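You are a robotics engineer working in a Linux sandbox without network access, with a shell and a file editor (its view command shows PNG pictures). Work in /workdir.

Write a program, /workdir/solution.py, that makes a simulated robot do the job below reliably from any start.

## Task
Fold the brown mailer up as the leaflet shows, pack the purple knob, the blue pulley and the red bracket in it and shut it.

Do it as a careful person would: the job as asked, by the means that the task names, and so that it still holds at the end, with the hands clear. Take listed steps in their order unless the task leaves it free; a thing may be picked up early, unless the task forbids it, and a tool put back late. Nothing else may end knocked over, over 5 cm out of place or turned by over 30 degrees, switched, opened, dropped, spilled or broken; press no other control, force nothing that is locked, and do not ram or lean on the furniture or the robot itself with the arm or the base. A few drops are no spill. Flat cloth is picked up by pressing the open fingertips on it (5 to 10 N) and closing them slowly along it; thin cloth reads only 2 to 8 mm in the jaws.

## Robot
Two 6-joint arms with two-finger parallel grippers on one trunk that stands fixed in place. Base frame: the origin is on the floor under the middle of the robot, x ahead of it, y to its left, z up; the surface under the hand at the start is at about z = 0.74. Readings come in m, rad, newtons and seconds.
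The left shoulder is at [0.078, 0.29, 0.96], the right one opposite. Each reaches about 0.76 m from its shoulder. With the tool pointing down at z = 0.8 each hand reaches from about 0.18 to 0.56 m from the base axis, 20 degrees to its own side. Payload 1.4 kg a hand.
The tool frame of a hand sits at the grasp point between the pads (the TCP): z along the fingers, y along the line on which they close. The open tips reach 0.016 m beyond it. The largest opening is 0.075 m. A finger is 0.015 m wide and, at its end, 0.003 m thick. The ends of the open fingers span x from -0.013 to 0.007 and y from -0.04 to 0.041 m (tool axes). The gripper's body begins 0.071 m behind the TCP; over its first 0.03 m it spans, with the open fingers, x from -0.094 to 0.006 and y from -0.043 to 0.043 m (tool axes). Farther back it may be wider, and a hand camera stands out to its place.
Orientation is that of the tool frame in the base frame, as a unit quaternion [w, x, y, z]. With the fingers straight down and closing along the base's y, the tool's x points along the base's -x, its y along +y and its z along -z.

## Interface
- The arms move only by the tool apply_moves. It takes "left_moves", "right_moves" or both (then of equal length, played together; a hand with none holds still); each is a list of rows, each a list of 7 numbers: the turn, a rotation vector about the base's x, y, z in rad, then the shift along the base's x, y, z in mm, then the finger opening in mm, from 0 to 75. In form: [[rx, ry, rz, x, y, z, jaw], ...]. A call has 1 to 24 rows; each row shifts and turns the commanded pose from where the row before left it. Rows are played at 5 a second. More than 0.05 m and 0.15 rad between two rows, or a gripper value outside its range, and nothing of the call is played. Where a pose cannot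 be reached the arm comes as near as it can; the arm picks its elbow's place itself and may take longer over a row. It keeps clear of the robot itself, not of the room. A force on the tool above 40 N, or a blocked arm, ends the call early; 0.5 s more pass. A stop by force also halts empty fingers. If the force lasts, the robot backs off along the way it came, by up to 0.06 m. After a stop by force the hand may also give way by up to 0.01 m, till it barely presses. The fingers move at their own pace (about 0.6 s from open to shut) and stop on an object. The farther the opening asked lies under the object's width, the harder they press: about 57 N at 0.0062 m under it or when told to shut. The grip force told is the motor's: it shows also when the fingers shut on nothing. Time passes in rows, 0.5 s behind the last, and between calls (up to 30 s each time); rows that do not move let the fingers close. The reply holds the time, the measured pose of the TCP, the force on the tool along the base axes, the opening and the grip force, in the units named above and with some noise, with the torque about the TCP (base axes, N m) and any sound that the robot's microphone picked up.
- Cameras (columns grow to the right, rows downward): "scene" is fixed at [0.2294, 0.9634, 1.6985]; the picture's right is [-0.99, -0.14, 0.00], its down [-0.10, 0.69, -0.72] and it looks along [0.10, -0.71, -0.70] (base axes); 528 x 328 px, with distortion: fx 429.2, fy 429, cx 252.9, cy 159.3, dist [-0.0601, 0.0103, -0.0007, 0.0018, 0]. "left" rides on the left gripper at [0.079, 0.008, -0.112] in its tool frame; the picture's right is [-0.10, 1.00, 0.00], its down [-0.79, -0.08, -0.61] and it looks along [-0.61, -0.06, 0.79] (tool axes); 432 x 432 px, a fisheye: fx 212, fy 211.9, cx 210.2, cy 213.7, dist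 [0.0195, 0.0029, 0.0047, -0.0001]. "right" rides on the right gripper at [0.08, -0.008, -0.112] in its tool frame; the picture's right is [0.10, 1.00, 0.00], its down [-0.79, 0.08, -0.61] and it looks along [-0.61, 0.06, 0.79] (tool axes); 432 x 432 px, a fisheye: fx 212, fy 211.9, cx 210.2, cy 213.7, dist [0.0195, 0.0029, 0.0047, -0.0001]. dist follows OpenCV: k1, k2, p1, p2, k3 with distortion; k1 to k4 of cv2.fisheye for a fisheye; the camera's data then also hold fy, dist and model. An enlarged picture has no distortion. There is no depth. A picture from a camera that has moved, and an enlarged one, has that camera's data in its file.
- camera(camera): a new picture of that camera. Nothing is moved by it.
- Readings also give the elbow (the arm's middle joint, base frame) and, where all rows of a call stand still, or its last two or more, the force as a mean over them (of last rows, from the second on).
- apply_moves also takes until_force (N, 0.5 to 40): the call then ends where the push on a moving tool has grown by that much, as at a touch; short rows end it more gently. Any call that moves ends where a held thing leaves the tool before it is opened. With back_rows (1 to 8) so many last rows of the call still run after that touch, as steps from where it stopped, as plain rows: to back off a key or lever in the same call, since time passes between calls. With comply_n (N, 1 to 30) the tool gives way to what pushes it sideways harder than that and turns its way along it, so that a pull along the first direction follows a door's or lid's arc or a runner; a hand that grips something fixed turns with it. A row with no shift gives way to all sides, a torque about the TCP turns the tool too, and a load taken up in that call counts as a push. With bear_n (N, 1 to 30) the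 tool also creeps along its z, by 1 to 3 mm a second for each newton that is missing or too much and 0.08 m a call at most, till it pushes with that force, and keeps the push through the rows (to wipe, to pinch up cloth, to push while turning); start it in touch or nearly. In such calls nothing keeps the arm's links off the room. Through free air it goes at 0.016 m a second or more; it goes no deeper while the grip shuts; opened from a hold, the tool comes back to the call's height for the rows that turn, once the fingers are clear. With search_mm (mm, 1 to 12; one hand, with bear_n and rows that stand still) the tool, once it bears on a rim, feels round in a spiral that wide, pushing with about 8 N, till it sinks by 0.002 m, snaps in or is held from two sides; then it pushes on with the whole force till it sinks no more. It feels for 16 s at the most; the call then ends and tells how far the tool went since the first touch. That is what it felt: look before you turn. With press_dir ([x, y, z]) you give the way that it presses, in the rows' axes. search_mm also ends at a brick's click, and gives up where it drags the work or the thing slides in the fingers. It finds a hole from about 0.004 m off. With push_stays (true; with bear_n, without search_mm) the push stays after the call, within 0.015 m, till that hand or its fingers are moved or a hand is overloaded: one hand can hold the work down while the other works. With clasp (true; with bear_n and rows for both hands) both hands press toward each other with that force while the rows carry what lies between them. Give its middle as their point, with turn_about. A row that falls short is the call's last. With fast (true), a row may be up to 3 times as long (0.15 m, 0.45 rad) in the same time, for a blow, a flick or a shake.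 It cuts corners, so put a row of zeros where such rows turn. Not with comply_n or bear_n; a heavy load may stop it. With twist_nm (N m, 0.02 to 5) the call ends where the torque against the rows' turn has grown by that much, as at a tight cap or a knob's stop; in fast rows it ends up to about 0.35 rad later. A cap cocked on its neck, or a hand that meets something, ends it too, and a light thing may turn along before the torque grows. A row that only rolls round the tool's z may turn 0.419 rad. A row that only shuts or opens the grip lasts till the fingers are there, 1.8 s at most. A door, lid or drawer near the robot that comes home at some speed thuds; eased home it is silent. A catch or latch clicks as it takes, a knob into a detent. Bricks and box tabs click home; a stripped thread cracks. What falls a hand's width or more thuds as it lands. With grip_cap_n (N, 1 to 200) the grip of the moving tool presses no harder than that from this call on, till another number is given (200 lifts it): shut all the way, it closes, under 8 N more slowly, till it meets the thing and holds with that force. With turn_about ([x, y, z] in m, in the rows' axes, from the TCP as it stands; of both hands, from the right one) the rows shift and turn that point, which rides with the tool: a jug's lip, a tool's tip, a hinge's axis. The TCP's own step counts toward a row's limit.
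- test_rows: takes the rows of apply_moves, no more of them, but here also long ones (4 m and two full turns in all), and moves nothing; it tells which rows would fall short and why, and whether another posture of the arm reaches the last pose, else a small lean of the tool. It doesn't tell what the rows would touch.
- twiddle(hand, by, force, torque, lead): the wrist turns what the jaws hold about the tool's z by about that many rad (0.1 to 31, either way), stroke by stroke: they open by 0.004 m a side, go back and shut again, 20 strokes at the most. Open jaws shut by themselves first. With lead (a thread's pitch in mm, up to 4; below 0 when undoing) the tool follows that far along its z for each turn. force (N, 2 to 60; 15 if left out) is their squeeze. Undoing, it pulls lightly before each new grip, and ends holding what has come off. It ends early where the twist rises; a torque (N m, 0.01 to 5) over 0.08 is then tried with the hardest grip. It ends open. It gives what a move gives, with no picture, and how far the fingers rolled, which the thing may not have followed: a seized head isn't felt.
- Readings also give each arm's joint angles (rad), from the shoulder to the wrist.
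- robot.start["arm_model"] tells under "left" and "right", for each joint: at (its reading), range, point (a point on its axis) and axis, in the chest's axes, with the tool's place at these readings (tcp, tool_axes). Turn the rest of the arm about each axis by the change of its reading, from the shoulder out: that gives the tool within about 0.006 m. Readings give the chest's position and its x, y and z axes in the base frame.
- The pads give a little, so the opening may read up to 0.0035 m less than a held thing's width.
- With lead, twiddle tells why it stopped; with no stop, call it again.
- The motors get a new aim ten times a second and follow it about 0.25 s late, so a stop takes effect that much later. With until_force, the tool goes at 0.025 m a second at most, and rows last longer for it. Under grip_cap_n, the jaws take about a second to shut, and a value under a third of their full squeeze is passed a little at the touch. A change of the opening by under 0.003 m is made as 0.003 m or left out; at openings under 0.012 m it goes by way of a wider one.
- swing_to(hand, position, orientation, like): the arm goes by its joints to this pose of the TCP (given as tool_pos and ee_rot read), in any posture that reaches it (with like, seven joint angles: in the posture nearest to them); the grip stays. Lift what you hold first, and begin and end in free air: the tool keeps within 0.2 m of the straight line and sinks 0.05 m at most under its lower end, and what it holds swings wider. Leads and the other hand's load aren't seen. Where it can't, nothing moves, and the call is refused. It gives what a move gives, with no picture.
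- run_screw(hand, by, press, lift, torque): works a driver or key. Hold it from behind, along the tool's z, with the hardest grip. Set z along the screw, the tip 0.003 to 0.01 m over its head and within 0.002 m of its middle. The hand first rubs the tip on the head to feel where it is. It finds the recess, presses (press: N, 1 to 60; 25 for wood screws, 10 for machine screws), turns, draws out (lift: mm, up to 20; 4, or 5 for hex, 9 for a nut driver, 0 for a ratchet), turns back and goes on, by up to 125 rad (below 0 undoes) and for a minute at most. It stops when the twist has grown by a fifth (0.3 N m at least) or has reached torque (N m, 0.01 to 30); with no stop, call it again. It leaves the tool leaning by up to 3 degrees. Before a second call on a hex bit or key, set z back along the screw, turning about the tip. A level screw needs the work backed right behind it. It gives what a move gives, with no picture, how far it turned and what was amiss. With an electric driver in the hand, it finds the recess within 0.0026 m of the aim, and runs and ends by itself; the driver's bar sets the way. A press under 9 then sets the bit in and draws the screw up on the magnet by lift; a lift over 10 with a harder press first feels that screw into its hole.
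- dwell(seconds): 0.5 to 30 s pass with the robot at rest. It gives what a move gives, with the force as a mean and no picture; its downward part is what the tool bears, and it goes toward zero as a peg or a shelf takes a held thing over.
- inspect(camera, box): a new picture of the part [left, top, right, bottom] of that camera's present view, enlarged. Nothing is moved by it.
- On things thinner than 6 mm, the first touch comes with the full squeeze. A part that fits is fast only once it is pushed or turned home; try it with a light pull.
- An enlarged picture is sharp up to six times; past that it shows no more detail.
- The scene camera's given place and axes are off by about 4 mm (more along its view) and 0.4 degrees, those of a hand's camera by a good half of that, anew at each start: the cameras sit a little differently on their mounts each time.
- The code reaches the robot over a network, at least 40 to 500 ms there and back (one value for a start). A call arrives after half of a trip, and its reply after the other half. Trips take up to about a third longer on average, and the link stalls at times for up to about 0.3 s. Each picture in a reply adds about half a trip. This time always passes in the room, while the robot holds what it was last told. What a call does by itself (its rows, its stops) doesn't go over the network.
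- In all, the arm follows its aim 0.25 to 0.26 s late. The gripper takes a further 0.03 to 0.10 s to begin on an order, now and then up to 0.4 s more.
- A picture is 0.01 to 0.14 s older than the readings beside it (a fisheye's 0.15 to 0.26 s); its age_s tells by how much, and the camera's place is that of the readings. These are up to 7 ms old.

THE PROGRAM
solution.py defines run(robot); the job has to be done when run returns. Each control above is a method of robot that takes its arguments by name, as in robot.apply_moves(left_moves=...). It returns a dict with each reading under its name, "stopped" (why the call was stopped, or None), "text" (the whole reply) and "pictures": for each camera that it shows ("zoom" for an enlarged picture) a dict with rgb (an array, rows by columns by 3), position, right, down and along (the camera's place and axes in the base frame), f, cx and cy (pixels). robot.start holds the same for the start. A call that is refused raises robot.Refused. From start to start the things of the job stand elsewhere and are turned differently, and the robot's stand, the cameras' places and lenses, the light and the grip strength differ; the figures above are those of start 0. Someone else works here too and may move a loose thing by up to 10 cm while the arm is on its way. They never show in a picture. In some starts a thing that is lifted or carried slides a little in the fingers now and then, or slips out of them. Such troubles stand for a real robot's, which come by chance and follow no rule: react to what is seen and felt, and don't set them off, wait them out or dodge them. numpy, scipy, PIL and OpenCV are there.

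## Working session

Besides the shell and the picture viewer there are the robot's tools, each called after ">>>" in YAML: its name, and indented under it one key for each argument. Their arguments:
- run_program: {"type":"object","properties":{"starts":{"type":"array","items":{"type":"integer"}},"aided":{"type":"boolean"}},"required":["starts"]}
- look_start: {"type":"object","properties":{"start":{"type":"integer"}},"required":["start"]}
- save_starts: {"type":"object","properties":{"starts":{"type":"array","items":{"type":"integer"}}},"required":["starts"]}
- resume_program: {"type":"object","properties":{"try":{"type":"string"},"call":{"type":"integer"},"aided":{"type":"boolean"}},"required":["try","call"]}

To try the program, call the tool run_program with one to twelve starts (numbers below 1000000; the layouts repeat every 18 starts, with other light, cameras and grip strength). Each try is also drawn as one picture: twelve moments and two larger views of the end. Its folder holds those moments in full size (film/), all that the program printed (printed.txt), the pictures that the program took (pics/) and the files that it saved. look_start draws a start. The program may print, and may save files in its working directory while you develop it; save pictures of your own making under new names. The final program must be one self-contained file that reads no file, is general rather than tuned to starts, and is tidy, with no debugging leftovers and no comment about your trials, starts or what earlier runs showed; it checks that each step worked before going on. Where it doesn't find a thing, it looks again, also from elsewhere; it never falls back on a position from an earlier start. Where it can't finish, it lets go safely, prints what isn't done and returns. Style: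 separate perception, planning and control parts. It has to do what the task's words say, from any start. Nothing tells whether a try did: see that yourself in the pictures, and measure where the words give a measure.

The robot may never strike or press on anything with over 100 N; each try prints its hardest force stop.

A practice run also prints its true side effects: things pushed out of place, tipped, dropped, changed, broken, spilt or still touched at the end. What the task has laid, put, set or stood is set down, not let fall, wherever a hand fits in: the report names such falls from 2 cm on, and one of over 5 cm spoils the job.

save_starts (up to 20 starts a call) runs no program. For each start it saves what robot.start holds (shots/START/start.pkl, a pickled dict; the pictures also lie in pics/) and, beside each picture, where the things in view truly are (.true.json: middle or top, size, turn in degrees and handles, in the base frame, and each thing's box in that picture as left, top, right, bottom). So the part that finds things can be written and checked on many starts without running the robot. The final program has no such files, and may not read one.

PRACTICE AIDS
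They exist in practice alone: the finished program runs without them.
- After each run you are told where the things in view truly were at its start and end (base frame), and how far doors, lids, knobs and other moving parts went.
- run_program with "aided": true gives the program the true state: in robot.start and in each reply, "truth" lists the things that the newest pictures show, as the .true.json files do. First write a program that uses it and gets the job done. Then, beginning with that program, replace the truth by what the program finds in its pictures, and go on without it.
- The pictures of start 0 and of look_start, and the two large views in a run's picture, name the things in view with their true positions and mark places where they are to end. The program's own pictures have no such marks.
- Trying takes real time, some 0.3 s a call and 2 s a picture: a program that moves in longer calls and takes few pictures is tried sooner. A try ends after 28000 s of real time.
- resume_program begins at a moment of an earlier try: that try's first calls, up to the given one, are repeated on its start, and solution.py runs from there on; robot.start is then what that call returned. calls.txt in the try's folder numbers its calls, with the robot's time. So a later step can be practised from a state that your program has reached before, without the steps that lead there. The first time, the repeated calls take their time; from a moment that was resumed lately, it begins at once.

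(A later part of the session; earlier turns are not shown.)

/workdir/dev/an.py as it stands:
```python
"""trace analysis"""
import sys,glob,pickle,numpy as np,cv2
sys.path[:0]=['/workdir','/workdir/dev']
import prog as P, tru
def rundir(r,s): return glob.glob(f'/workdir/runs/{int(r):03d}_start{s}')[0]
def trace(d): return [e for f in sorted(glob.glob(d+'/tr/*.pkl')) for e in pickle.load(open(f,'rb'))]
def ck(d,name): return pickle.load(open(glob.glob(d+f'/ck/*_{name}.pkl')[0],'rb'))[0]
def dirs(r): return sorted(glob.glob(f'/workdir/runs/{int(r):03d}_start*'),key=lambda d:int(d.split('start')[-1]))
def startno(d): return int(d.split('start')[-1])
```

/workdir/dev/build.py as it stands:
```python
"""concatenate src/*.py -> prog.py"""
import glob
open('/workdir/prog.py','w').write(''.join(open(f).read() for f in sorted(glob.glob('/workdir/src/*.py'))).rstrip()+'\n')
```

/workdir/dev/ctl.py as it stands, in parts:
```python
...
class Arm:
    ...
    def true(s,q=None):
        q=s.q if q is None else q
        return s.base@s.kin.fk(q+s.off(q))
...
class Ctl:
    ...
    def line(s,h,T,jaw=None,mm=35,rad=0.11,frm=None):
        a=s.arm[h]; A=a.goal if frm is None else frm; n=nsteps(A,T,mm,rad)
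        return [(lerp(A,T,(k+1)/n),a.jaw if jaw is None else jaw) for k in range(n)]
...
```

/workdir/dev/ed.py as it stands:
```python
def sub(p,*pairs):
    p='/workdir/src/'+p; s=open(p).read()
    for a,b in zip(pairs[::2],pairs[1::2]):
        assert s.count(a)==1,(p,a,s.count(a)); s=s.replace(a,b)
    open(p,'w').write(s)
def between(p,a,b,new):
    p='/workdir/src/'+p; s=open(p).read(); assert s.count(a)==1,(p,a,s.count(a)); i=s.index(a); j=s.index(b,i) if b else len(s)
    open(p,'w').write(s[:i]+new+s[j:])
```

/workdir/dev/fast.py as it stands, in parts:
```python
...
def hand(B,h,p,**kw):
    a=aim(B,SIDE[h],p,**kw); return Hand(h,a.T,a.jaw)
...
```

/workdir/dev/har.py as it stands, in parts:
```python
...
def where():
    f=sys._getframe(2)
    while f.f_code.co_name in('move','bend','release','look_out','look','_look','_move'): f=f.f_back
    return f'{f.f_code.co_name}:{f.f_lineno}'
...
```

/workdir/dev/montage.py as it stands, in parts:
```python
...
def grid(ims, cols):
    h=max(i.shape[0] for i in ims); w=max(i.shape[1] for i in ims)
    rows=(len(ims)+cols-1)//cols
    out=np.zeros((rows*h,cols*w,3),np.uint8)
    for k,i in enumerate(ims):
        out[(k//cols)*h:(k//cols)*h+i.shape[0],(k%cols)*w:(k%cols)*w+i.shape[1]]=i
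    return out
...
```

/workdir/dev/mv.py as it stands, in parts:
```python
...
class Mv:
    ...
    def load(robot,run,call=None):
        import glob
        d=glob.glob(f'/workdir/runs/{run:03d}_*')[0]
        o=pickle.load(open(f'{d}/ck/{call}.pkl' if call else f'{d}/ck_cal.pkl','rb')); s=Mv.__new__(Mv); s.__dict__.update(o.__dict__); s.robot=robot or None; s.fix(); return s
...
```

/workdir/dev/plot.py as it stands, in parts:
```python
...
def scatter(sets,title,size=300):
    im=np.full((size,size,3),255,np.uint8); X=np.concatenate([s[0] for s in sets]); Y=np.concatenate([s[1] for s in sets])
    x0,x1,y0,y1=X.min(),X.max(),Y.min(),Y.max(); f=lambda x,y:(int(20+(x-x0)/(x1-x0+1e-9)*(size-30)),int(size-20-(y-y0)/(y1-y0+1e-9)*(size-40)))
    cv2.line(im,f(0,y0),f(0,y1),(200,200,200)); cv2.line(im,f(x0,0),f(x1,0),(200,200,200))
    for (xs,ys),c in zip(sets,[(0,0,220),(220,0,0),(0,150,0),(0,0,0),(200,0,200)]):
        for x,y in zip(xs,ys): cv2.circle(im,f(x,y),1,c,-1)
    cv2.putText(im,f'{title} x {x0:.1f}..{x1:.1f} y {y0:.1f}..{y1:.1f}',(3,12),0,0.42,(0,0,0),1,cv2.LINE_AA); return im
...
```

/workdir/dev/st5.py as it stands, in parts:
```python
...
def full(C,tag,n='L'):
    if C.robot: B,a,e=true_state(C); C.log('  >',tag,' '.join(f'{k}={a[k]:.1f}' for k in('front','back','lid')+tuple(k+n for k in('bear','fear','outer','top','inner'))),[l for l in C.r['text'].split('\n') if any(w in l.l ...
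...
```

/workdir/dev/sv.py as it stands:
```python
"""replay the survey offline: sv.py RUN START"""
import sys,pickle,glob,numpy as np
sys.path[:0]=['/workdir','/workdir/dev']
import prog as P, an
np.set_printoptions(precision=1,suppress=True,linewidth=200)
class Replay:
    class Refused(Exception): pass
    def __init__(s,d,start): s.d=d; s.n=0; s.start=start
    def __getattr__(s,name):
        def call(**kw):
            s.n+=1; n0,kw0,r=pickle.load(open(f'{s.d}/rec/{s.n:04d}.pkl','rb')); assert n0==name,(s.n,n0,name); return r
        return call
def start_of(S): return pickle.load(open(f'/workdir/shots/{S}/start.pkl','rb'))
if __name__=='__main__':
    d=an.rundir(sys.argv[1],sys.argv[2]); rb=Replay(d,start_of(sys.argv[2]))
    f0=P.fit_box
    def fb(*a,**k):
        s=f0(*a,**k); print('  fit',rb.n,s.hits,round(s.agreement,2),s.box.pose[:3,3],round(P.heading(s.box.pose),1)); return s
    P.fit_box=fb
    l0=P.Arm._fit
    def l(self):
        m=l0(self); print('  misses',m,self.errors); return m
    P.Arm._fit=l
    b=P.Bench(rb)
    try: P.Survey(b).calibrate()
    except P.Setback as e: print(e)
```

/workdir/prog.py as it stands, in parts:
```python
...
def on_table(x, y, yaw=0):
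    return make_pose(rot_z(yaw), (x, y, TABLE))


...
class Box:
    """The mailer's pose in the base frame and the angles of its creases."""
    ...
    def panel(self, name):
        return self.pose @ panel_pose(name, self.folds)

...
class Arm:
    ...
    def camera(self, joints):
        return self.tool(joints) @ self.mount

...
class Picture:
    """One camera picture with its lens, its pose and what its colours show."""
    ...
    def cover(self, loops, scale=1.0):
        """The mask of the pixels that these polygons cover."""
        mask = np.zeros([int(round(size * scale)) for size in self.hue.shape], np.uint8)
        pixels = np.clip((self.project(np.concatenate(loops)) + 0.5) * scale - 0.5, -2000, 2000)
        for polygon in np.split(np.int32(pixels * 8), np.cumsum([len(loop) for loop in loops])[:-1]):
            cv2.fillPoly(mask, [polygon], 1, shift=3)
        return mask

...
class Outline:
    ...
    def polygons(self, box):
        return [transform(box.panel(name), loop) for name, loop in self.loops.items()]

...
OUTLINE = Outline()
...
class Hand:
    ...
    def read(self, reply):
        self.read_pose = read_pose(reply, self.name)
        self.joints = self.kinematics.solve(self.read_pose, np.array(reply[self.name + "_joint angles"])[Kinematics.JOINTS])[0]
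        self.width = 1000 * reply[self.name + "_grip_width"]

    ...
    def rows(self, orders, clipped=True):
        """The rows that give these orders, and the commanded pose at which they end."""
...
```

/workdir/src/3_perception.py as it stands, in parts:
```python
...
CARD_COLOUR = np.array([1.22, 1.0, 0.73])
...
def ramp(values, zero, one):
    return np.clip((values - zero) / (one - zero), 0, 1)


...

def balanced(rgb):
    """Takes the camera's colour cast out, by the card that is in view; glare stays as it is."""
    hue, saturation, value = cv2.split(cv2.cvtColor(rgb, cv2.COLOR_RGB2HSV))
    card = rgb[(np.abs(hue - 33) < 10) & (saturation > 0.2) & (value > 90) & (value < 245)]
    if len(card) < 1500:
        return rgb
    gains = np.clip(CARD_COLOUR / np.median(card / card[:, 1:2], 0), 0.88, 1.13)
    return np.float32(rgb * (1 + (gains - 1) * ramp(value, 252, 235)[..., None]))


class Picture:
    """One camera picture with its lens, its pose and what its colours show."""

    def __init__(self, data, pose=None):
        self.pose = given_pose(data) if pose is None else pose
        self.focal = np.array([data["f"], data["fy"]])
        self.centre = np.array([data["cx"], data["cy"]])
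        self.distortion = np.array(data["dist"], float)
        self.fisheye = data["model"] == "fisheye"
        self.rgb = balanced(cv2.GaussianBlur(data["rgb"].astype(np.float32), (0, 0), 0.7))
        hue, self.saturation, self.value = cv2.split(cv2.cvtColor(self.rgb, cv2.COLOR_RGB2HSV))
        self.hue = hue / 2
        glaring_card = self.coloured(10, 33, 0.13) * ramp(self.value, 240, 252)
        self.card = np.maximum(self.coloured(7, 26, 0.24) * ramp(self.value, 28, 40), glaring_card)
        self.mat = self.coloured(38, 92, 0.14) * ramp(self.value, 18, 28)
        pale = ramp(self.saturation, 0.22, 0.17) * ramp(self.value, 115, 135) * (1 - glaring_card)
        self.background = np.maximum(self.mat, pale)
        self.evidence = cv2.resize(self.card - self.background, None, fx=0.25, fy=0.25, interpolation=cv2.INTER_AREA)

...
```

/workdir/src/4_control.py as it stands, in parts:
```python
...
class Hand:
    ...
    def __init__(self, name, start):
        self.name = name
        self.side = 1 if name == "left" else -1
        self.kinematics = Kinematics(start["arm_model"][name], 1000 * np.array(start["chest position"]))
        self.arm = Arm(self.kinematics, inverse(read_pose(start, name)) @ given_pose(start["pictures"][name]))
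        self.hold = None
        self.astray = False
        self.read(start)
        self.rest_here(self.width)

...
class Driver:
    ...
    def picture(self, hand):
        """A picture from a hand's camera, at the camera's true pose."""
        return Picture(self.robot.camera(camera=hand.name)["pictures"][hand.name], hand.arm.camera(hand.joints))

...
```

```bash
cd /workdir && cat > dev/svp.py <<'E'
import sys,pickle,numpy as np,cv2
sys.path[:0]=['/workdir','/workdir/dev']
import prog as P, an
d=an.rundir(sys.argv[1],sys.argv[2]); rows=[]
for n in map(int,sys.argv[3:]):
    name,kw,r=pickle.load(open(f'{d}/rec/{n:04d}.pkl','rb')); data=r['pictures'][kw['camera']]; p=P.Picture(data)
    m=np.stack([p.card,p.mat,p.background-p.mat],-1)*255
    rows.append(np.vstack([data['rgb'],m.clip(0,255).astype(np.uint8)]))
    for name,x in (('card',(p.hue>7)&(p.hue<26)&(p.saturation>.2)),):
        print(n,kw['camera'],'card rgb',np.median(data['rgb'][x],0),np.median(p.rgb[x],0))
cv2.imwrite('view/a.png',np.hstack(rows)[...,::-1])
E
python3 dev/svp.py 68 38 8 12 24 25
```

```text
8 left card rgb [76. 66. 43.] [75.  65.2 42.3]
12 left card rgb [83. 73. 53.] [81.8 72.6 52.4]
24 left card rgb [84.  74.5 48. ] [83.  73.3 46.7]
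25 right card rgb [169. 139.  94.] [172.1 139.1  97.4]
```

View /workdir/view/a.png

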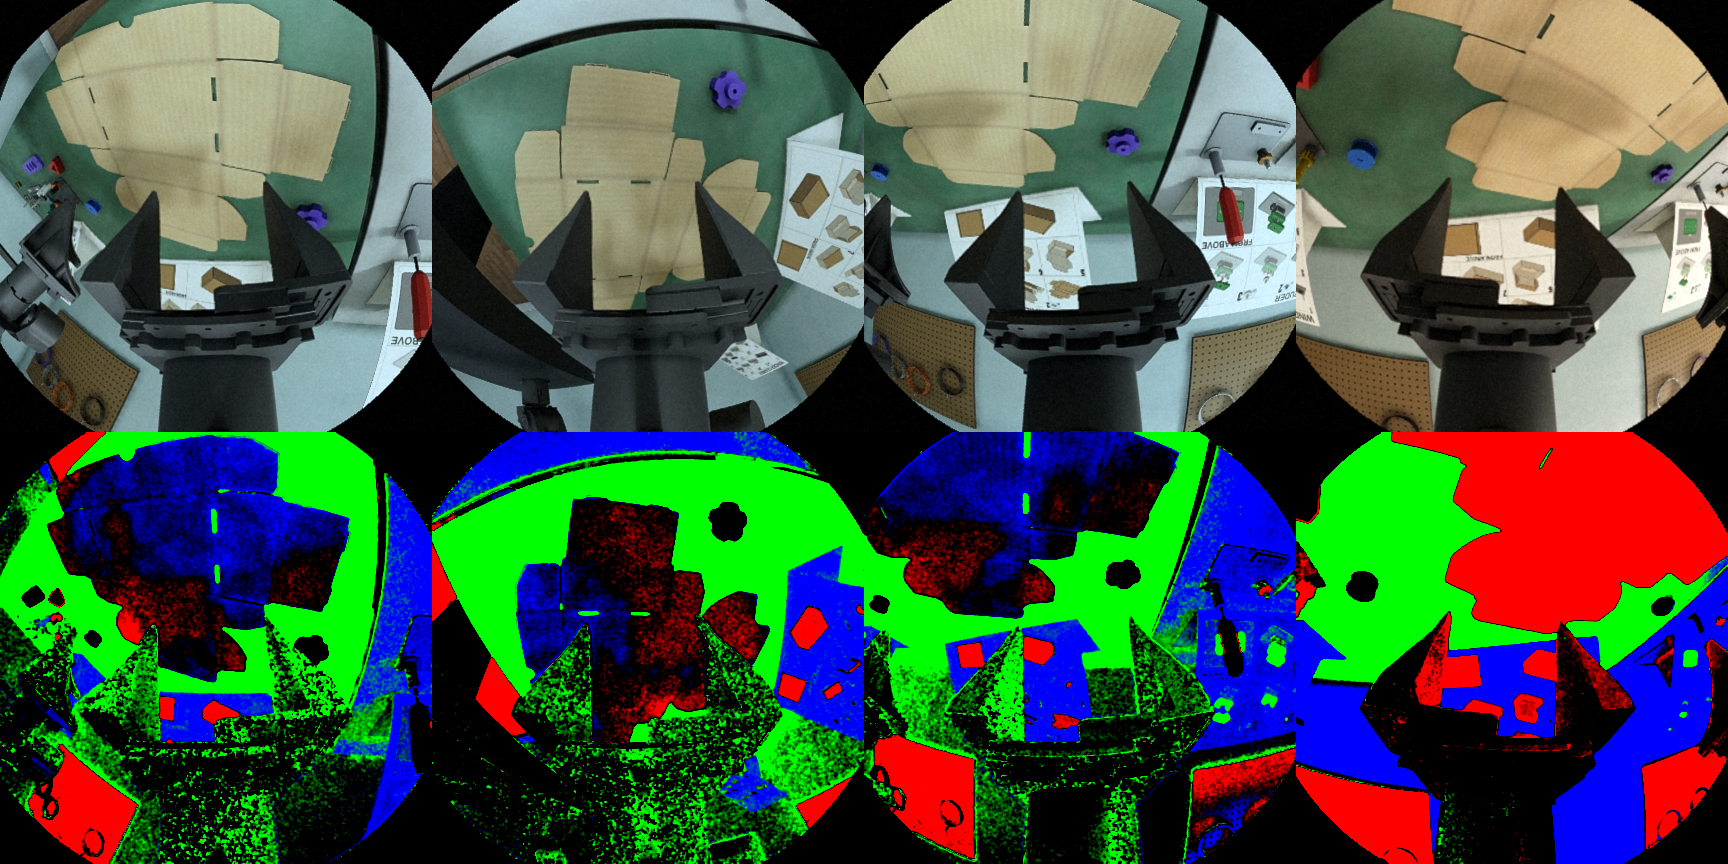

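>>> save_starts:
  starts: [100,101,102,103,104,105,106,107,108,109,110,111,112,113,114,115,116,117,118,119]

```text
shots/100: start.pkl, pics/000_scene.true.json, pics/000_right.true.json, pics/000_left.true.json
shots/101: start.pkl, pics/000_scene.true.json, pics/000_right.true.json, pics/000_left.true.json
shots/102: start.pkl, pics/000_scene.true.json, pics/000_right.true.json, pics/000_left.true.json
shots/103: start.pkl, pics/000_scene.true.json, pics/000_right.true.json, pics/000_left.true.json
shots/104: start.pkl, pics/000_scene.true.json, pics/000_right.true.json, pics/000_left.true.json
shots/105: start.pkl, pics/000_scene.true.json, pics/000_right.true.json, pics/000_left.true.json
shots/106: start.pkl, pics/000_scene.true.json, pics/000_right.true.json, pics/000_left.true.json
shots/107: start.pkl, pics/000_scene.true.json, pics/000_right.true.json, pics/000_left.true.json
shots/108: start.pkl, pics/000_scene.true.json, pics/000_right.true.json, pics/000_left.true.json
shots/109: start.pkl, pics/000_scene.true.json, pics/000_right.true.json, pics/000_left.true.json
shots/110: start.pkl, pics/000_scene.true.json, pics/000_right.true.json, pics/000_left.true.json
shots/111: start.pkl, pics/000_scene.true.json, pics/000_right.true.json, pics/000_left.true.json
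shots/112: start.pkl, pics/000_scene.true.json, pics/000_right.true.json, pics/000_left.true.json
shots/113: start.pkl, pics/000_scene.true.json, pics/000_right.true.json, pics/000_left.true.json
shots/114: start.pkl, pics/000_scene.true.json, pics/000_right.true.json, pics/000_left.true.json
shots/115: start.pkl, pics/000_scene.true.json, pics/000_right.true.json, pics/000_left.true.json
shots/116: start.pkl, pics/000_scene.true.json, pics/000_right.true.json, pics/000_left.true.json
shots/117: start.pkl, pics/000_scene.true.json, pics/000_right.true.json, pics/000_left.true.json
shots/118: start.pkl, pics/000_scene.true.json, pics/000_right.true.json, pics/000_left.true.json
shots/119: start.pkl, pics/000_scene.true.json, pics/000_right.true.json, pics/000_left.true.json
```

>>> save_starts:
  starts: [120,121,122,123,124,125,126,127,128,129,130,131,132,133,134,135,136,137,138,139]

```text
shots/120: start.pkl, pics/000_scene.true.json, pics/000_right.true.json, pics/000_left.true.json
shots/121: start.pkl, pics/000_scene.true.json, pics/000_right.true.json, pics/000_left.true.json
shots/122: start.pkl, pics/000_scene.true.json, pics/000_right.true.json, pics/000_left.true.json
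shots/123: start.pkl, pics/000_scene.true.json, pics/000_right.true.json, pics/000_left.true.json
shots/124: start.pkl, pics/000_scene.true.json, pics/000_right.true.json, pics/000_left.true.json
shots/125: start.pkl, pics/000_scene.true.json, pics/000_right.true.json, pics/000_left.true.json
shots/126: start.pkl, pics/000_scene.true.json, pics/000_right.true.json, pics/000_left.true.json
shots/127: start.pkl, pics/000_scene.true.json, pics/000_right.true.json, pics/000_left.true.json
shots/128: start.pkl, pics/000_scene.true.json, pics/000_right.true.json, pics/000_left.true.json
shots/129: start.pkl, pics/000_scene.true.json, pics/000_right.true.json, pics/000_left.true.json
shots/130: start.pkl, pics/000_scene.true.json, pics/000_right.true.json, pics/000_left.true.json
shots/131: start.pkl, pics/000_scene.true.json, pics/000_right.true.json, pics/000_left.true.json
shots/132: start.pkl, pics/000_scene.true.json, pics/000_right.true.json, pics/000_left.true.json
shots/133: start.pkl, pics/000_scene.true.json, pics/000_right.true.json, pics/000_left.true.json
shots/134: start.pkl, pics/000_scene.true.json, pics/000_right.true.json, pics/000_left.true.json
shots/135: start.pkl, pics/000_scene.true.json, pics/000_right.true.json, pics/000_left.true.json
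shots/136: start.pkl, pics/000_scene.true.json, pics/000_right.true.json, pics/000_left.true.json
shots/137: start.pkl, pics/000_scene.true.json, pics/000_right.true.json, pics/000_left.true.json
shots/138: start.pkl, pics/000_scene.true.json, pics/000_right.true.json, pics/000_left.true.json
shots/139: start.pkl, pics/000_scene.true.json, pics/000_right.true.json, pics/000_left.true.json
```

>>> save_starts:
  starts: [140,141,142,143,144,145,146,147,148,149,150,151,152,153,154,155,156,157,158,159]

```text
shots/140: start.pkl, pics/000_scene.true.json, pics/000_right.true.json, pics/000_left.true.json
shots/141: start.pkl, pics/000_scene.true.json, pics/000_right.true.json, pics/000_left.true.json
shots/142: start.pkl, pics/000_scene.true.json, pics/000_right.true.json, pics/000_left.true.json
shots/143: start.pkl, pics/000_scene.true.json, pics/000_right.true.json, pics/000_left.true.json
shots/144: start.pkl, pics/000_scene.true.json, pics/000_right.true.json, pics/000_left.true.json
shots/145: start.pkl, pics/000_scene.true.json, pics/000_right.true.json, pics/000_left.true.json
shots/146: start.pkl, pics/000_scene.true.json, pics/000_right.true.json, pics/000_left.true.json
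shots/147: start.pkl, pics/000_scene.true.json, pics/000_right.true.json, pics/000_left.true.json
shots/148: start.pkl, pics/000_scene.true.json, pics/000_right.true.json, pics/000_left.true.json
shots/149: start.pkl, pics/000_scene.true.json, pics/000_right.true.json, pics/000_left.true.json
shots/150: start.pkl, pics/000_scene.true.json, pics/000_right.true.json, pics/000_left.true.json
shots/151: start.pkl, pics/000_scene.true.json, pics/000_right.true.json, pics/000_left.true.json
shots/152: start.pkl, pics/000_scene.true.json, pics/000_right.true.json, pics/000_left.true.json
shots/153: start.pkl, pics/000_scene.true.json, pics/000_right.true.json, pics/000_left.true.json
shots/154: start.pkl, pics/000_scene.true.json, pics/000_right.true.json, pics/000_left.true.json
shots/155: start.pkl, pics/000_scene.true.json, pics/000_right.true.json, pics/000_left.true.json
shots/156: start.pkl, pics/000_scene.true.json, pics/000_right.true.json, pics/000_left.true.json
shots/157: start.pkl, pics/000_scene.true.json, pics/000_right.true.json, pics/000_left.true.json
shots/158: start.pkl, pics/000_scene.true.json, pics/000_right.true.json, pics/000_left.true.json
shots/159: start.pkl, pics/000_scene.true.json, pics/000_right.true.json, pics/000_left.true.json
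```

```bash
cd /workdir && ls shots | tr '\n' ' '; cat > dev/cast.py <<'E'
import sys,pickle,glob,json,numpy as np,cv2
sys.path[:0]=['/workdir','/workdir/dev']
import prog as P
np.set_printoptions(precision=2,suppress=True,linewidth=200)
def blank(S):
    for c in('scene','left','right'):
        t=json.load(open(f'/workdir/shots/{S}/pics/000_{c}.true.json'))
        t=t if isinstance(t,list) else next(v for v in t.values() if isinstance(v,list))
        for x in t:
            if x['name']=='brown mailer': return P.Box(P.on_table(1000*x['middle'][0],1000*x['middle'][1],x['turn']+90 if 'turn' in x else x['turn_deg']+90))
def lc(x): x=np.float32(x)+1; return np.stack([np.log(x[...,0]/x[...,1]),np.log(x[...,2]/x[...,1])],-1)
def starts(): return sorted(int(p.split('/')[-2]) for p in glob.glob('/workdir/shots/*/start.pkl'))
if __name__=='__main__':
    print(json.load(open('shots/38/pics/000_left.true.json')).__repr__()[:400])
E
python3 dev/cast.py
```

```text
0 1 10 100 101 102 103 104 105 106 107 108 109 11 110 111 112 113 114 115 116 117 118 119 12 120 121 122 123 124 125 126 127 128 129 13 130 131 132 133 134 135 136 137 138 139 14 140 141 142 143 144 145 146 147 148 149 15 150 151 152 153 154 155 156 157 158 159 16 17 2 3 38 4 5 6 7 8 9 {'time_s': 0.0, 'things': [{'name': 'brown mailer', 'centre': [0.334, -0.041, 0.741], 'size': [0.196, 0.123, 0.003], 'yaw': -107.0, 'tilt': 0, 'foot_top_z': [0.74, 0.743], 'box': [114, 114, 246, 196]}, {'name': 'purple knob', 'centre': [0.512, 0.137, 0.75], 'size': [0.044, 0.046, 0.02], 'yaw': -25.0, 'tilt': 0, 'foot_top_z': [0.74, 0.76]}, {'name': 'brown mailer inside', 'top': [0.337, -0.042, 0.7
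```

```bash
cd /workdir && cat > dev/cast.py <<'E'
import sys,pickle,glob,json,numpy as np,cv2
sys.path[:0]=['/workdir','/workdir/dev']
import prog as P
np.set_printoptions(precision=2,suppress=True,linewidth=200)
def blank(S):
    for c in('scene','left','right'):
        for x in json.load(open(f'/workdir/shots/{S}/pics/000_{c}.true.json'))['things']:
            if x['name']=='brown mailer': return P.Box(P.on_table(1000*x['centre'][0],1000*x['centre'][1],x['yaw']+90))
def lc(x): x=np.float32(x)+1; return np.stack([np.log(x[...,0]/x[...,1]),np.log(x[...,2]/x[...,1])],-1)
def starts(): return sorted(int(p.split('/')[-2]) for p in glob.glob('/workdir/shots/*/start.pkl'))
def load(S): return pickle.load(open(f'/workdir/shots/{S}/start.pkl','rb'))
if __name__=='__main__':
    import matplotlib; matplotlib.use('Agg'); import matplotlib.pyplot as plt
    R=[]; tiles=[]
    for S in starts():
        st=load(S); b=blank(S) or blank(S%18)
        for c in('scene','left','right'):
            d=st['pictures'][c]; p=P.Picture(d); rgb=cv2.GaussianBlur(d['rgb'].astype(np.float32),(0,0),1.2)
            m=p.cover(P.OUTLINE.polygons(b)); inner=cv2.erode(m,np.ones((13,13),np.uint8))>0; ring=(cv2.dilate(m,np.ones((61,61),np.uint8))>0)&~(cv2.dilate(m,np.ones((21,21),np.uint8))>0)
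            L=lc(rgb); v=rgb.max(-1)
            card=inner&(v>90)&(v<248)&(L[...,0]-L[...,1]>0.15); mat=ring&(L[...,0]+L[...,1]<-0.3)&(v>30)
            if card.sum()<200 or mat.sum()<200: continue
            body=np.median(L[350:425,185:245].reshape(-1,2),0) if c!='scene' else [np.nan]*2
            R.append((S,c,*np.median(L[card],0),*np.median(L[mat],0),*body,np.median(v[card]),np.median(p.card[card]),np.mean(p.card[card]>0.6)))
            tiles.append((np.mean(p.card[card]>0.6),S,c,d['rgb']))
    A=np.array([r[2:] for r in R],float); sc=np.array([r[1]=='scene' for r in R])
    fig,ax=plt.subplots(1,3,figsize=(18,7))
    ax[0].scatter(A[:,0],A[:,1],c=A[:,8],cmap='autumn'); ax[0].scatter(A[:,2],A[:,3],c='g'); ax[0].scatter(A[:,4],A[:,5],c='k'); ax[0].grid()
    ax[1].scatter(A[:,2]-A[:,0],A[:,3]-A[:,1],c=np.where(sc,'b','g')); ax[1].scatter(A[:,4]-A[:,0],A[:,5]-A[:,1],c='k'); ax[1].grid()
    ax[2].scatter(A[:,6],A[:,0]-A[:,1],c=np.where(sc,'b','r')); ax[2].grid()
    plt.tight_layout(); plt.savefig('view/a.png',dpi=80)
    tiles.sort(key=lambda t:t[0]); print([(round(t[0],2),t[1],t[2]) for t in tiles[:20]],len(tiles))
E
python3 dev/cast.py
```

```text
Traceback (most recent call last):
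  File "/workdir/dev/cast.py", line 13, in <module>
    import matplotlib; matplotlib.use('Agg'); import matplotlib.pyplot as plt
    ^^^^^^^^^^^^^^^^^
ModuleNotFoundError: No module named 'matplotlib'
```

```bash
cd /workdir && python3 - <<'E'
s=open('dev/cast.py').read()
s=s.replace("    import matplotlib; matplotlib.use('Agg'); import matplotlib.pyplot as plt\n","")
i=s.index("    fig,ax"); j=s.index("    tiles.sort")
s=s[:i]+'''    def panel(sets,xr,yr):
        im=np.full((600,600,3),255,np.uint8); f=lambda x,y:(int((x-xr[0])/(xr[1]-xr[0])*600),int(600-(y-yr[0])/(yr[1]-yr[0])*600))
        for x in np.linspace(*xr,11): cv2.line(im,f(x,yr[0]),f(x,yr[1]),(220,220,220)); cv2.putText(im,f'{x:.2g}',f(x,yr[0]),0,.4,(0,0,0))
        for y in np.linspace(*yr,11): cv2.line(im,f(xr[0],y),f(xr[1],y),(220,220,220)); cv2.putText(im,f'{y:.2g}',f(xr[0],y),0,.4,(0,0,0))
        for X,Y,c in sets:
            for x,y in zip(X,Y):
                if np.isfinite(x+y): cv2.circle(im,f(x,y),3,c,-1)
        return im
    bad=A[:,8]<0.9
    cv2.imwrite('view/a.png',np.hstack([panel([(A[:,0],A[:,1],(0,140,255)),(A[bad,0],A[bad,1],(0,0,255)),(A[:,2],A[:,3],(0,160,0)),(A[:,4],A[:,5],(0,0,0))],(-.6,.4),(-.7,.3)),
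      panel([(A[:,2]-A[:,0],A[:,3]-A[:,1],(0,160,0)),((A[:,2]-A[:,0])[sc],(A[:,3]-A[:,1])[sc],(255,0,0)),(A[:,4]-A[:,0],A[:,5]-A[:,1],(0,0,0))],(-.9,.1),(-.4,.6)),
      panel([(A[:,6],A[:,0]-A[:,1],(0,0,255)),(A[sc,6],(A[:,0]-A[:,1])[sc],(255,0,0))],(60,260),(0,1))]))
'''+s[j:]
open('dev/cast.py','w').write(s)
E
python3 dev/cast.py
```

```text
[(np.float64(0.02), 38, 'left'), (np.float64(0.95), 14, 'scene'), (np.float64(0.95), 110, 'scene'), (np.float64(0.95), 128, 'scene'), (np.float64(0.96), 129, 'left'), (np.float64(0.96), 119, 'scene'), (np.float64(0.97), 9, 'right'), (np.float64(0.98), 130, 'right'), (np.float64(0.98), 107, 'right'), (np.float64(0.98), 143, 'scene'), (np.float64(0.98), 121, 'right'), (np.float64(0.99), 132, 'right'), (np.float64(0.99), 117, 'right'), (np.float64(0.99), 131, 'right'), (np.float64(0.99), 137, 'scene'), (np.float64(0.99), 14, 'right'), (np.float64(0.99), 153, 'right'), (np.float64(0.99), 125, 'right'), (np.float64(0.99), 6, 'scene'), (np.float64(0.99), 13, 'right')] 236
```

View /workdir/view/a.png

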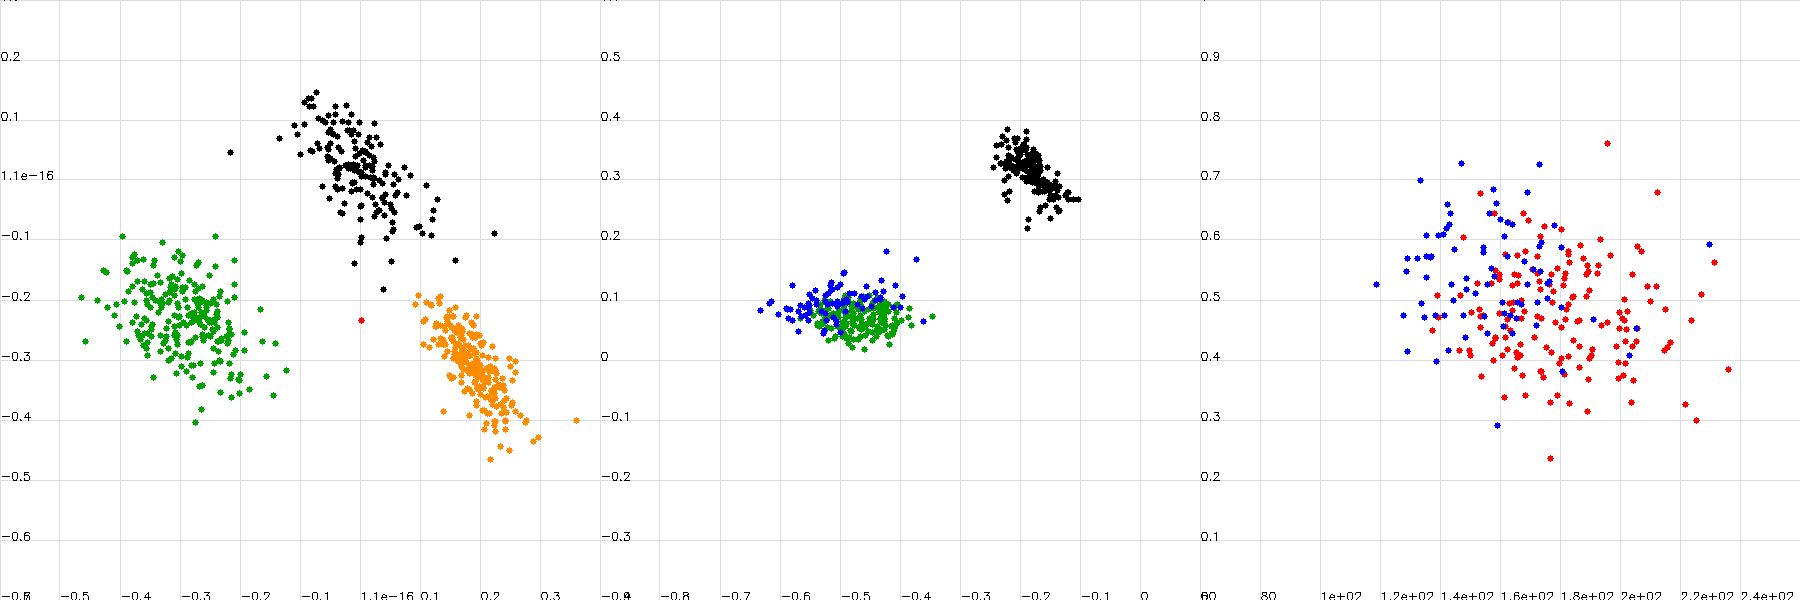

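```bash
cd /workdir && python3 - <<'E'
import sys; sys.path.insert(0,'dev')
from ed import *
between('3_perception.py','def balanced(rgb):','class Picture:','''def grey_gains(data):
    """The gains that make the grey wrist, at the foot of a hand camera's picture, come out grey."""
    rows, columns = data["rgb"].shape[:2]
    wrist = data["rgb"][int(0.81 * rows):int(0.98 * rows), int(0.43 * columns):int(0.57 * columns)].mean((0, 1)) + 1
    return np.clip(wrist[1] / wrist, 0.75, 1.33)


def balanced(rgb, gains):
    """Takes the camera's colour cast out, roughly by these gains and finely by the card in view; glare stays as it is."""
    rough, value = np.float32(rgb * gains), rgb.max(2)
    hue, saturation, _ = cv2.split(cv2.cvtColor(rough, cv2.COLOR_RGB2HSV))
    card = rough[(np.abs(hue - 33) < 10) & (saturation > 0.2) & (value > 90) & (value < 245)]
    if len(card) > 1500:
        gains = gains * np.clip(CARD_COLOUR / np.median(card / card[:, 1:2], 0), 0.88, 1.13)
    return np.float32(rgb * (1 + (gains - 1) * ramp(value, 252, 235)[..., None]))


''')
sub('3_perception.py','def __init__(self, data, pose=None):','def __init__(self, data, pose=None, gains=1.0):','(0, 0), 0.7))','(0, 0), 0.7), gains)')
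sub('4_control.py','''        self.hold = None
        self.astray = False
''','''        self.gains = grey_gains(start["pictures"][name])
        self.hold = None
        self.astray = False
''','hand.arm.camera(hand.joints))','hand.arm.camera(hand.joints), hand.gains)')
E
python3 dev/build.py; sed -i "s/p=P.Picture(d); rgb/p=P.Picture(d,None,1.0 if c=='scene' else P.grey_gains(d)); rgb/" dev/cast.py; python3 dev/cast.py | cut -c1-400; python3 dev/sv.py 68 38 | grep -v "  fit" | tail -3; grep -v "^ *$" runs/068_start51/printed.txt | head -3; python3 dev/pt.py 68 51 45 110 | cut -c1-200
```

```text
[(np.float64(0.95), 14, 'scene'), (np.float64(0.95), 110, 'scene'), (np.float64(0.95), 128, 'scene'), (np.float64(0.95), 129, 'left'), (np.float64(0.96), 119, 'scene'), (np.float64(0.97), 9, 'right'), (np.float64(0.98), 130, 'right'), (np.float64(0.98), 107, 'right'), (np.float64(0.98), 143, 'scene'), (np.float64(0.98), 121, 'right'), (np.float64(0.99), 117, 'right'), (np.float64(0.99), 131, 'righ
While making room: the purple knob cannot be taken
While making room: the purple knob cannot be taken
While making room: the purple knob cannot be taken
47 48s pick:2032 T(252,252,18) d[7,-20,0,0,0,0] |R e-1,0,0 r0 w62.7
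50 49s pick:2041 T(252,252,18) d[7,-20,0,0,0,0] |R e0,-1,-2 r0 w62.7
52 52s search_part:1554 T(252,252,18) d[7,-20,0,0,0,0] |L e0,0,0 r0 w75.0 |R e0,0,1 r0 w72.8
57 56s pick:2032 T(252,252,18) d[7,-20,0,0,0,0] |R e-1,-1,0 r0 w63.0
60 57s pick:2041 T(252,252,18) d[7,-20,0,0,0,0] |R e-1,-1,-5 r1 w63.0
62 60s search_part:1554 T(252,252,18) d[7,-20,0,0,0,0] |L e0,0,0 r0 w75.0 |R e0,0,2 r0 w75.0
67 64s pick:2032 T(252,252,18) d[7,-20,0,0,0,0] |R e-1,1,0 r0 w63.0
70 66s pick:2041 T(252,252,18) d[7,-20,0,0,0,0] |R e-2,0,-4 r0 w63.0
72 68s search_part:1554 T(252,252,18) d[7,-20,0,0,0,0] |L e0,0,0 r0 w75.0 |R e0,1,1 r0 w72.8
77 72s pick:2032 T(252,252,18) d[7,-20,0,0,0,0] |R e-1,0,0 r0 w63.0
80 74s pick:2041 T(252,252,18) d[7,-20,0,0,0,0] |R e-1,0,-3 r0 w63.0
82 76s search_part:1554 T(252,252,18) d[7,-20,0,0,0,0] |L e0,0,0 r0 w75.0 |R e-2,1,-1 r0 w75.0
87 81s pick:2032 T(252,252,17) d[7,-20,0,0,0,0] |R e-2,0,-1 r0 w63.0
90 82s pick:2041 T(252,252,18) d[7,-20,0,0,0,0] |R e0,0,-1 r1 w63.0
92 85s search_part:1554 T(252,252,18) d[7,-20,0,0,0,0] |L e0,0,0 r0 w75.0 |R e0,0,1 r0 w75.0
   # 94 SETBACK Setback('the purple knob cannot be taken')
96 88s withdraw:1436 T(252,252,18) d[7,-20,0,0,0,0] |L e2,-1,1 r13 w75.0 |R e2,0,1 r14 w75.0
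98 92s take_stock:1453 T(252,252,18) d[7,-20,0,0,0,0] |L e-1,1,-1 r1 w75.0 |R e-1,-2,-3 r1 w75.0
100 92s LOOK take_stock:1453 T(252,252,18) d[11,-21,0,0,0,0] fit 226 0.99
102 97s make_room:2295 T(252,252,18) d[11,-21,0,0,0,0] |L e0,0,-1 r0 w0.0 |R e-3,-1,-3 r1 w0.0
105 100s pick:2032 T(252,252,18) d[11,-21,0,0,0,0] |R e-2,0,-1 r0 w63.8
108 102s pick:2041 T(252,252,18) d[11,-21,0,0,0,0] |R e-1,-1,-2 r0 w63.8
110 104s search_part:1554 T(252,252,18) d[11,-21,0,0,0,0] |L e-1,0,0 r0 w75.0 |R e-2,-1,4 r0 w72.8Traceback (most recent call last):
  File "/workdir/dev/sv.py", line 25, in <module>
    try: P.Survey(b).calibrate()
         ~~~~~~~~~~~~~~~~~~~~~^^
  File "/workdir/prog.py", line 1506, in calibrate
    bench.move({hand: [Reach(hand, centre).pose(make_pose(TOOL_DOWN, (0, 170, 210)), 75, step=40)] for hand in bench.hands})
    ~~~~~~~~~~^^^^^^^^^^^^^^^^^^^^^^^^^^^^^^^^^^^^^^^^^^^^^^^^^^^^^^^^^^^^^^^^^^^^^^^^^^^^^^^^^^^^^^^^^^^^^^^^^^^^^^^^^^^^^^
  File "/workdir/prog.py", line 1405, in move
    self.driver.move(aims, wait, grip)
    ~~~~~~~~~~~~~~~~^^^^^^^^^^^^^^^^^^
  File "/workdir/prog.py", line 895, in move
    stop = self._play(orders, done, end, grip)["stopped"]
           ~~~~~~~~~~^^^^^^^^^^^^^^^^^^^^^^^^^
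  File "/workdir/prog.py", line 955, in _play
    shortfall = re.search(r"fall short: rows? (\d+)", self.robot.test_rows(**moves)["text"])
                                                      ~~~~~~~~~~~~~~~~~~~~^^^^^^^^^
  File "/workdir/dev/sv.py", line 11, in call
    s.n+=1; n0,kw0,r=pickle.load(open(f'{s.d}/rec/{s.n:04d}.pkl','rb')); assert n0==name,(s.n,n0,name); return r
                                                                                ^^^^^^^^
AssertionError: (3, 'camera', 'test_rows')
```

```bash
cd /workdir && python3 - <<'E'
import re
s=open('dev/sv.py').read()
s=s.replace("s.n+=1; n0,kw0,r=pickle.load(open(f'{s.d}/rec/{s.n:04d}.pkl','rb')); assert n0==name,(s.n,n0,name); return r","""while True:
                s.n+=1; n0,kw0,r=pickle.load(open(f'{s.d}/rec/{s.n:04d}.pkl','rb'))
                if n0==name: return r""")
open('dev/sv.py','w').write(s)
E
python3 dev/sv.py 68 38 | grep -v "  fit" | tail -2 | cut -c1-60
python3 - <<'E'
import sys; sys.path[:0]=['/workdir','/workdir/dev']
import an,numpy as np
np.set_printoptions(precision=0,suppress=True)
last=None
for e in an.trace(an.rundir('68','51')):
    if 'parts' in e and e['call']<95:
        s={k:v[:2,3] for k,v in e['parts'].items()}
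        if str(s)!=last: print(e['call'],e['tag'],s); last=str(s)
E
sed -n '/^Part/,/^def hand_points/p' src/2_models.py; grep -n "PART" src/2_models.py; python3 dev/svp.py 68 51 8 16 32 48 >/dev/null; cat runs/068_start51/calls.txt | sed -n 1,55p | grep camera | cut -c1-60 | tr '\n' ';'
```

```text
  misses [1.5 2.2 0.8 0.6 1.2 1.9] [  0.   -0.1   0.1  -4.2 
  misses [0.9 1.8 1.2 2.1 0.9 0.9] [-0.  -0.   0.3 -2.1 -1.4
4 calibrate:1498 {}
32 finding the mailer and the parts {'purple knob': array([462., -75.]), 'blue pulley': array([408., 107.]), 'red bracket': array([339., -63.])}
47 pick:2032 {'purple knob': array([463., -75.]), 'blue pulley': array([408., 107.]), 'red bracket': array([339., -63.])}
57 pick:2032 {'purple knob': array([464., -76.]), 'blue pulley': array([408., 107.]), 'red bracket': array([339., -63.])}
77 pick:2032 {'purple knob': array([461., -77.]), 'blue pulley': array([408., 107.]), 'red bracket': array([339., -63.])}
87 pick:2032 {'purple knob': array([461., -78.]), 'blue pulley': array([408., 107.]), 'red bracket': array([339., -63.])}
Part = namedtuple("Part", "name hues hull grips slot")
PART_HEIGHT, PART_RADIUS = 20.0, 30.0
PARTS = (
    Part("purple knob", (119, 148), np.vstack([disc(22, 0, 10), disc(9, 10, 20)]), None, (4, -3)),
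    Part("blue pulley", (99, 118), disc(21, 0, 20), None, (-19, -44)),
    Part("red bracket", (168, 186), prism([(-22, -22), (22, -22), (22, -14), (-14, 22), (-22, 22)], 0, 20),
         ((0, -18), (90, -18), (180, 18), (270, 18)), (-20, 44)),
)

TIP = 16.0
TOOL_DOWN = np.diag([-1.0, 1.0, -1.0])


def make_finger():
    """Points on the faces of one finger in tool axes; y = 0 is its pad."""
    stations = [-41, -30, -20, -10, 0, 8, 16]
    depths = np.arange(16, -41, -2.0)
    backs = np.interp(depths, stations, [-70, -52, -42, -32, -23, -15, -7])
    thicknesses = np.interp(depths, stations, [22, 18, 13, 9, 5.5, 4, 2.5])
    return np.array([(x, y, z) for z, back, thickness in zip(depths, backs, thicknesses)
                     for x in np.linspace(back, 5, 6) for y in (0, thickness)])


FINGER = make_finger()


def finger_points(jaw, finger=0):
    """Points of the finger on the tool's +y side (1), its -y side (-1) or of both (0)."""
    points = FINGER + [0, jaw / 2, 0]
    return np.concatenate([points * [1, side, 1] for side in ((finger,) if finger else (1, -1))])


def hand_points(jaw):
94:PART_HEIGHT, PART_RADIUS = 20.0, 30.0
95:PARTS = (
1 0.1 s camera;2 0.8 s camera;7 5.7 s camera;8 6.1 s camera;11 10.7 s camera;12 11.2 s camera;15 14.8 s camera;16 15.2 s camera;19 19.1 s camera;20 19.5 s camera;23 22.9 s camera;24 23.4 s camera;27 28.4 s camera;28 28.9 s camera;31 33.5 s camera;32 33.8 s camera;38 40.0 s camera;43 43.6 s camera;44 43.9 s camera;48 48.1 s camera;53 51.7 s camera;54 52.0 s camera;
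```

```bash
cd /workdir && python3 dev/svp.py 68 51 15 16 48 54 >/dev/null; python3 -c "
import cv2
a=cv2.imread('view/a.png')[:432]; cv2.imwrite('view/a.png',a)"
```

```text
(no output)
```

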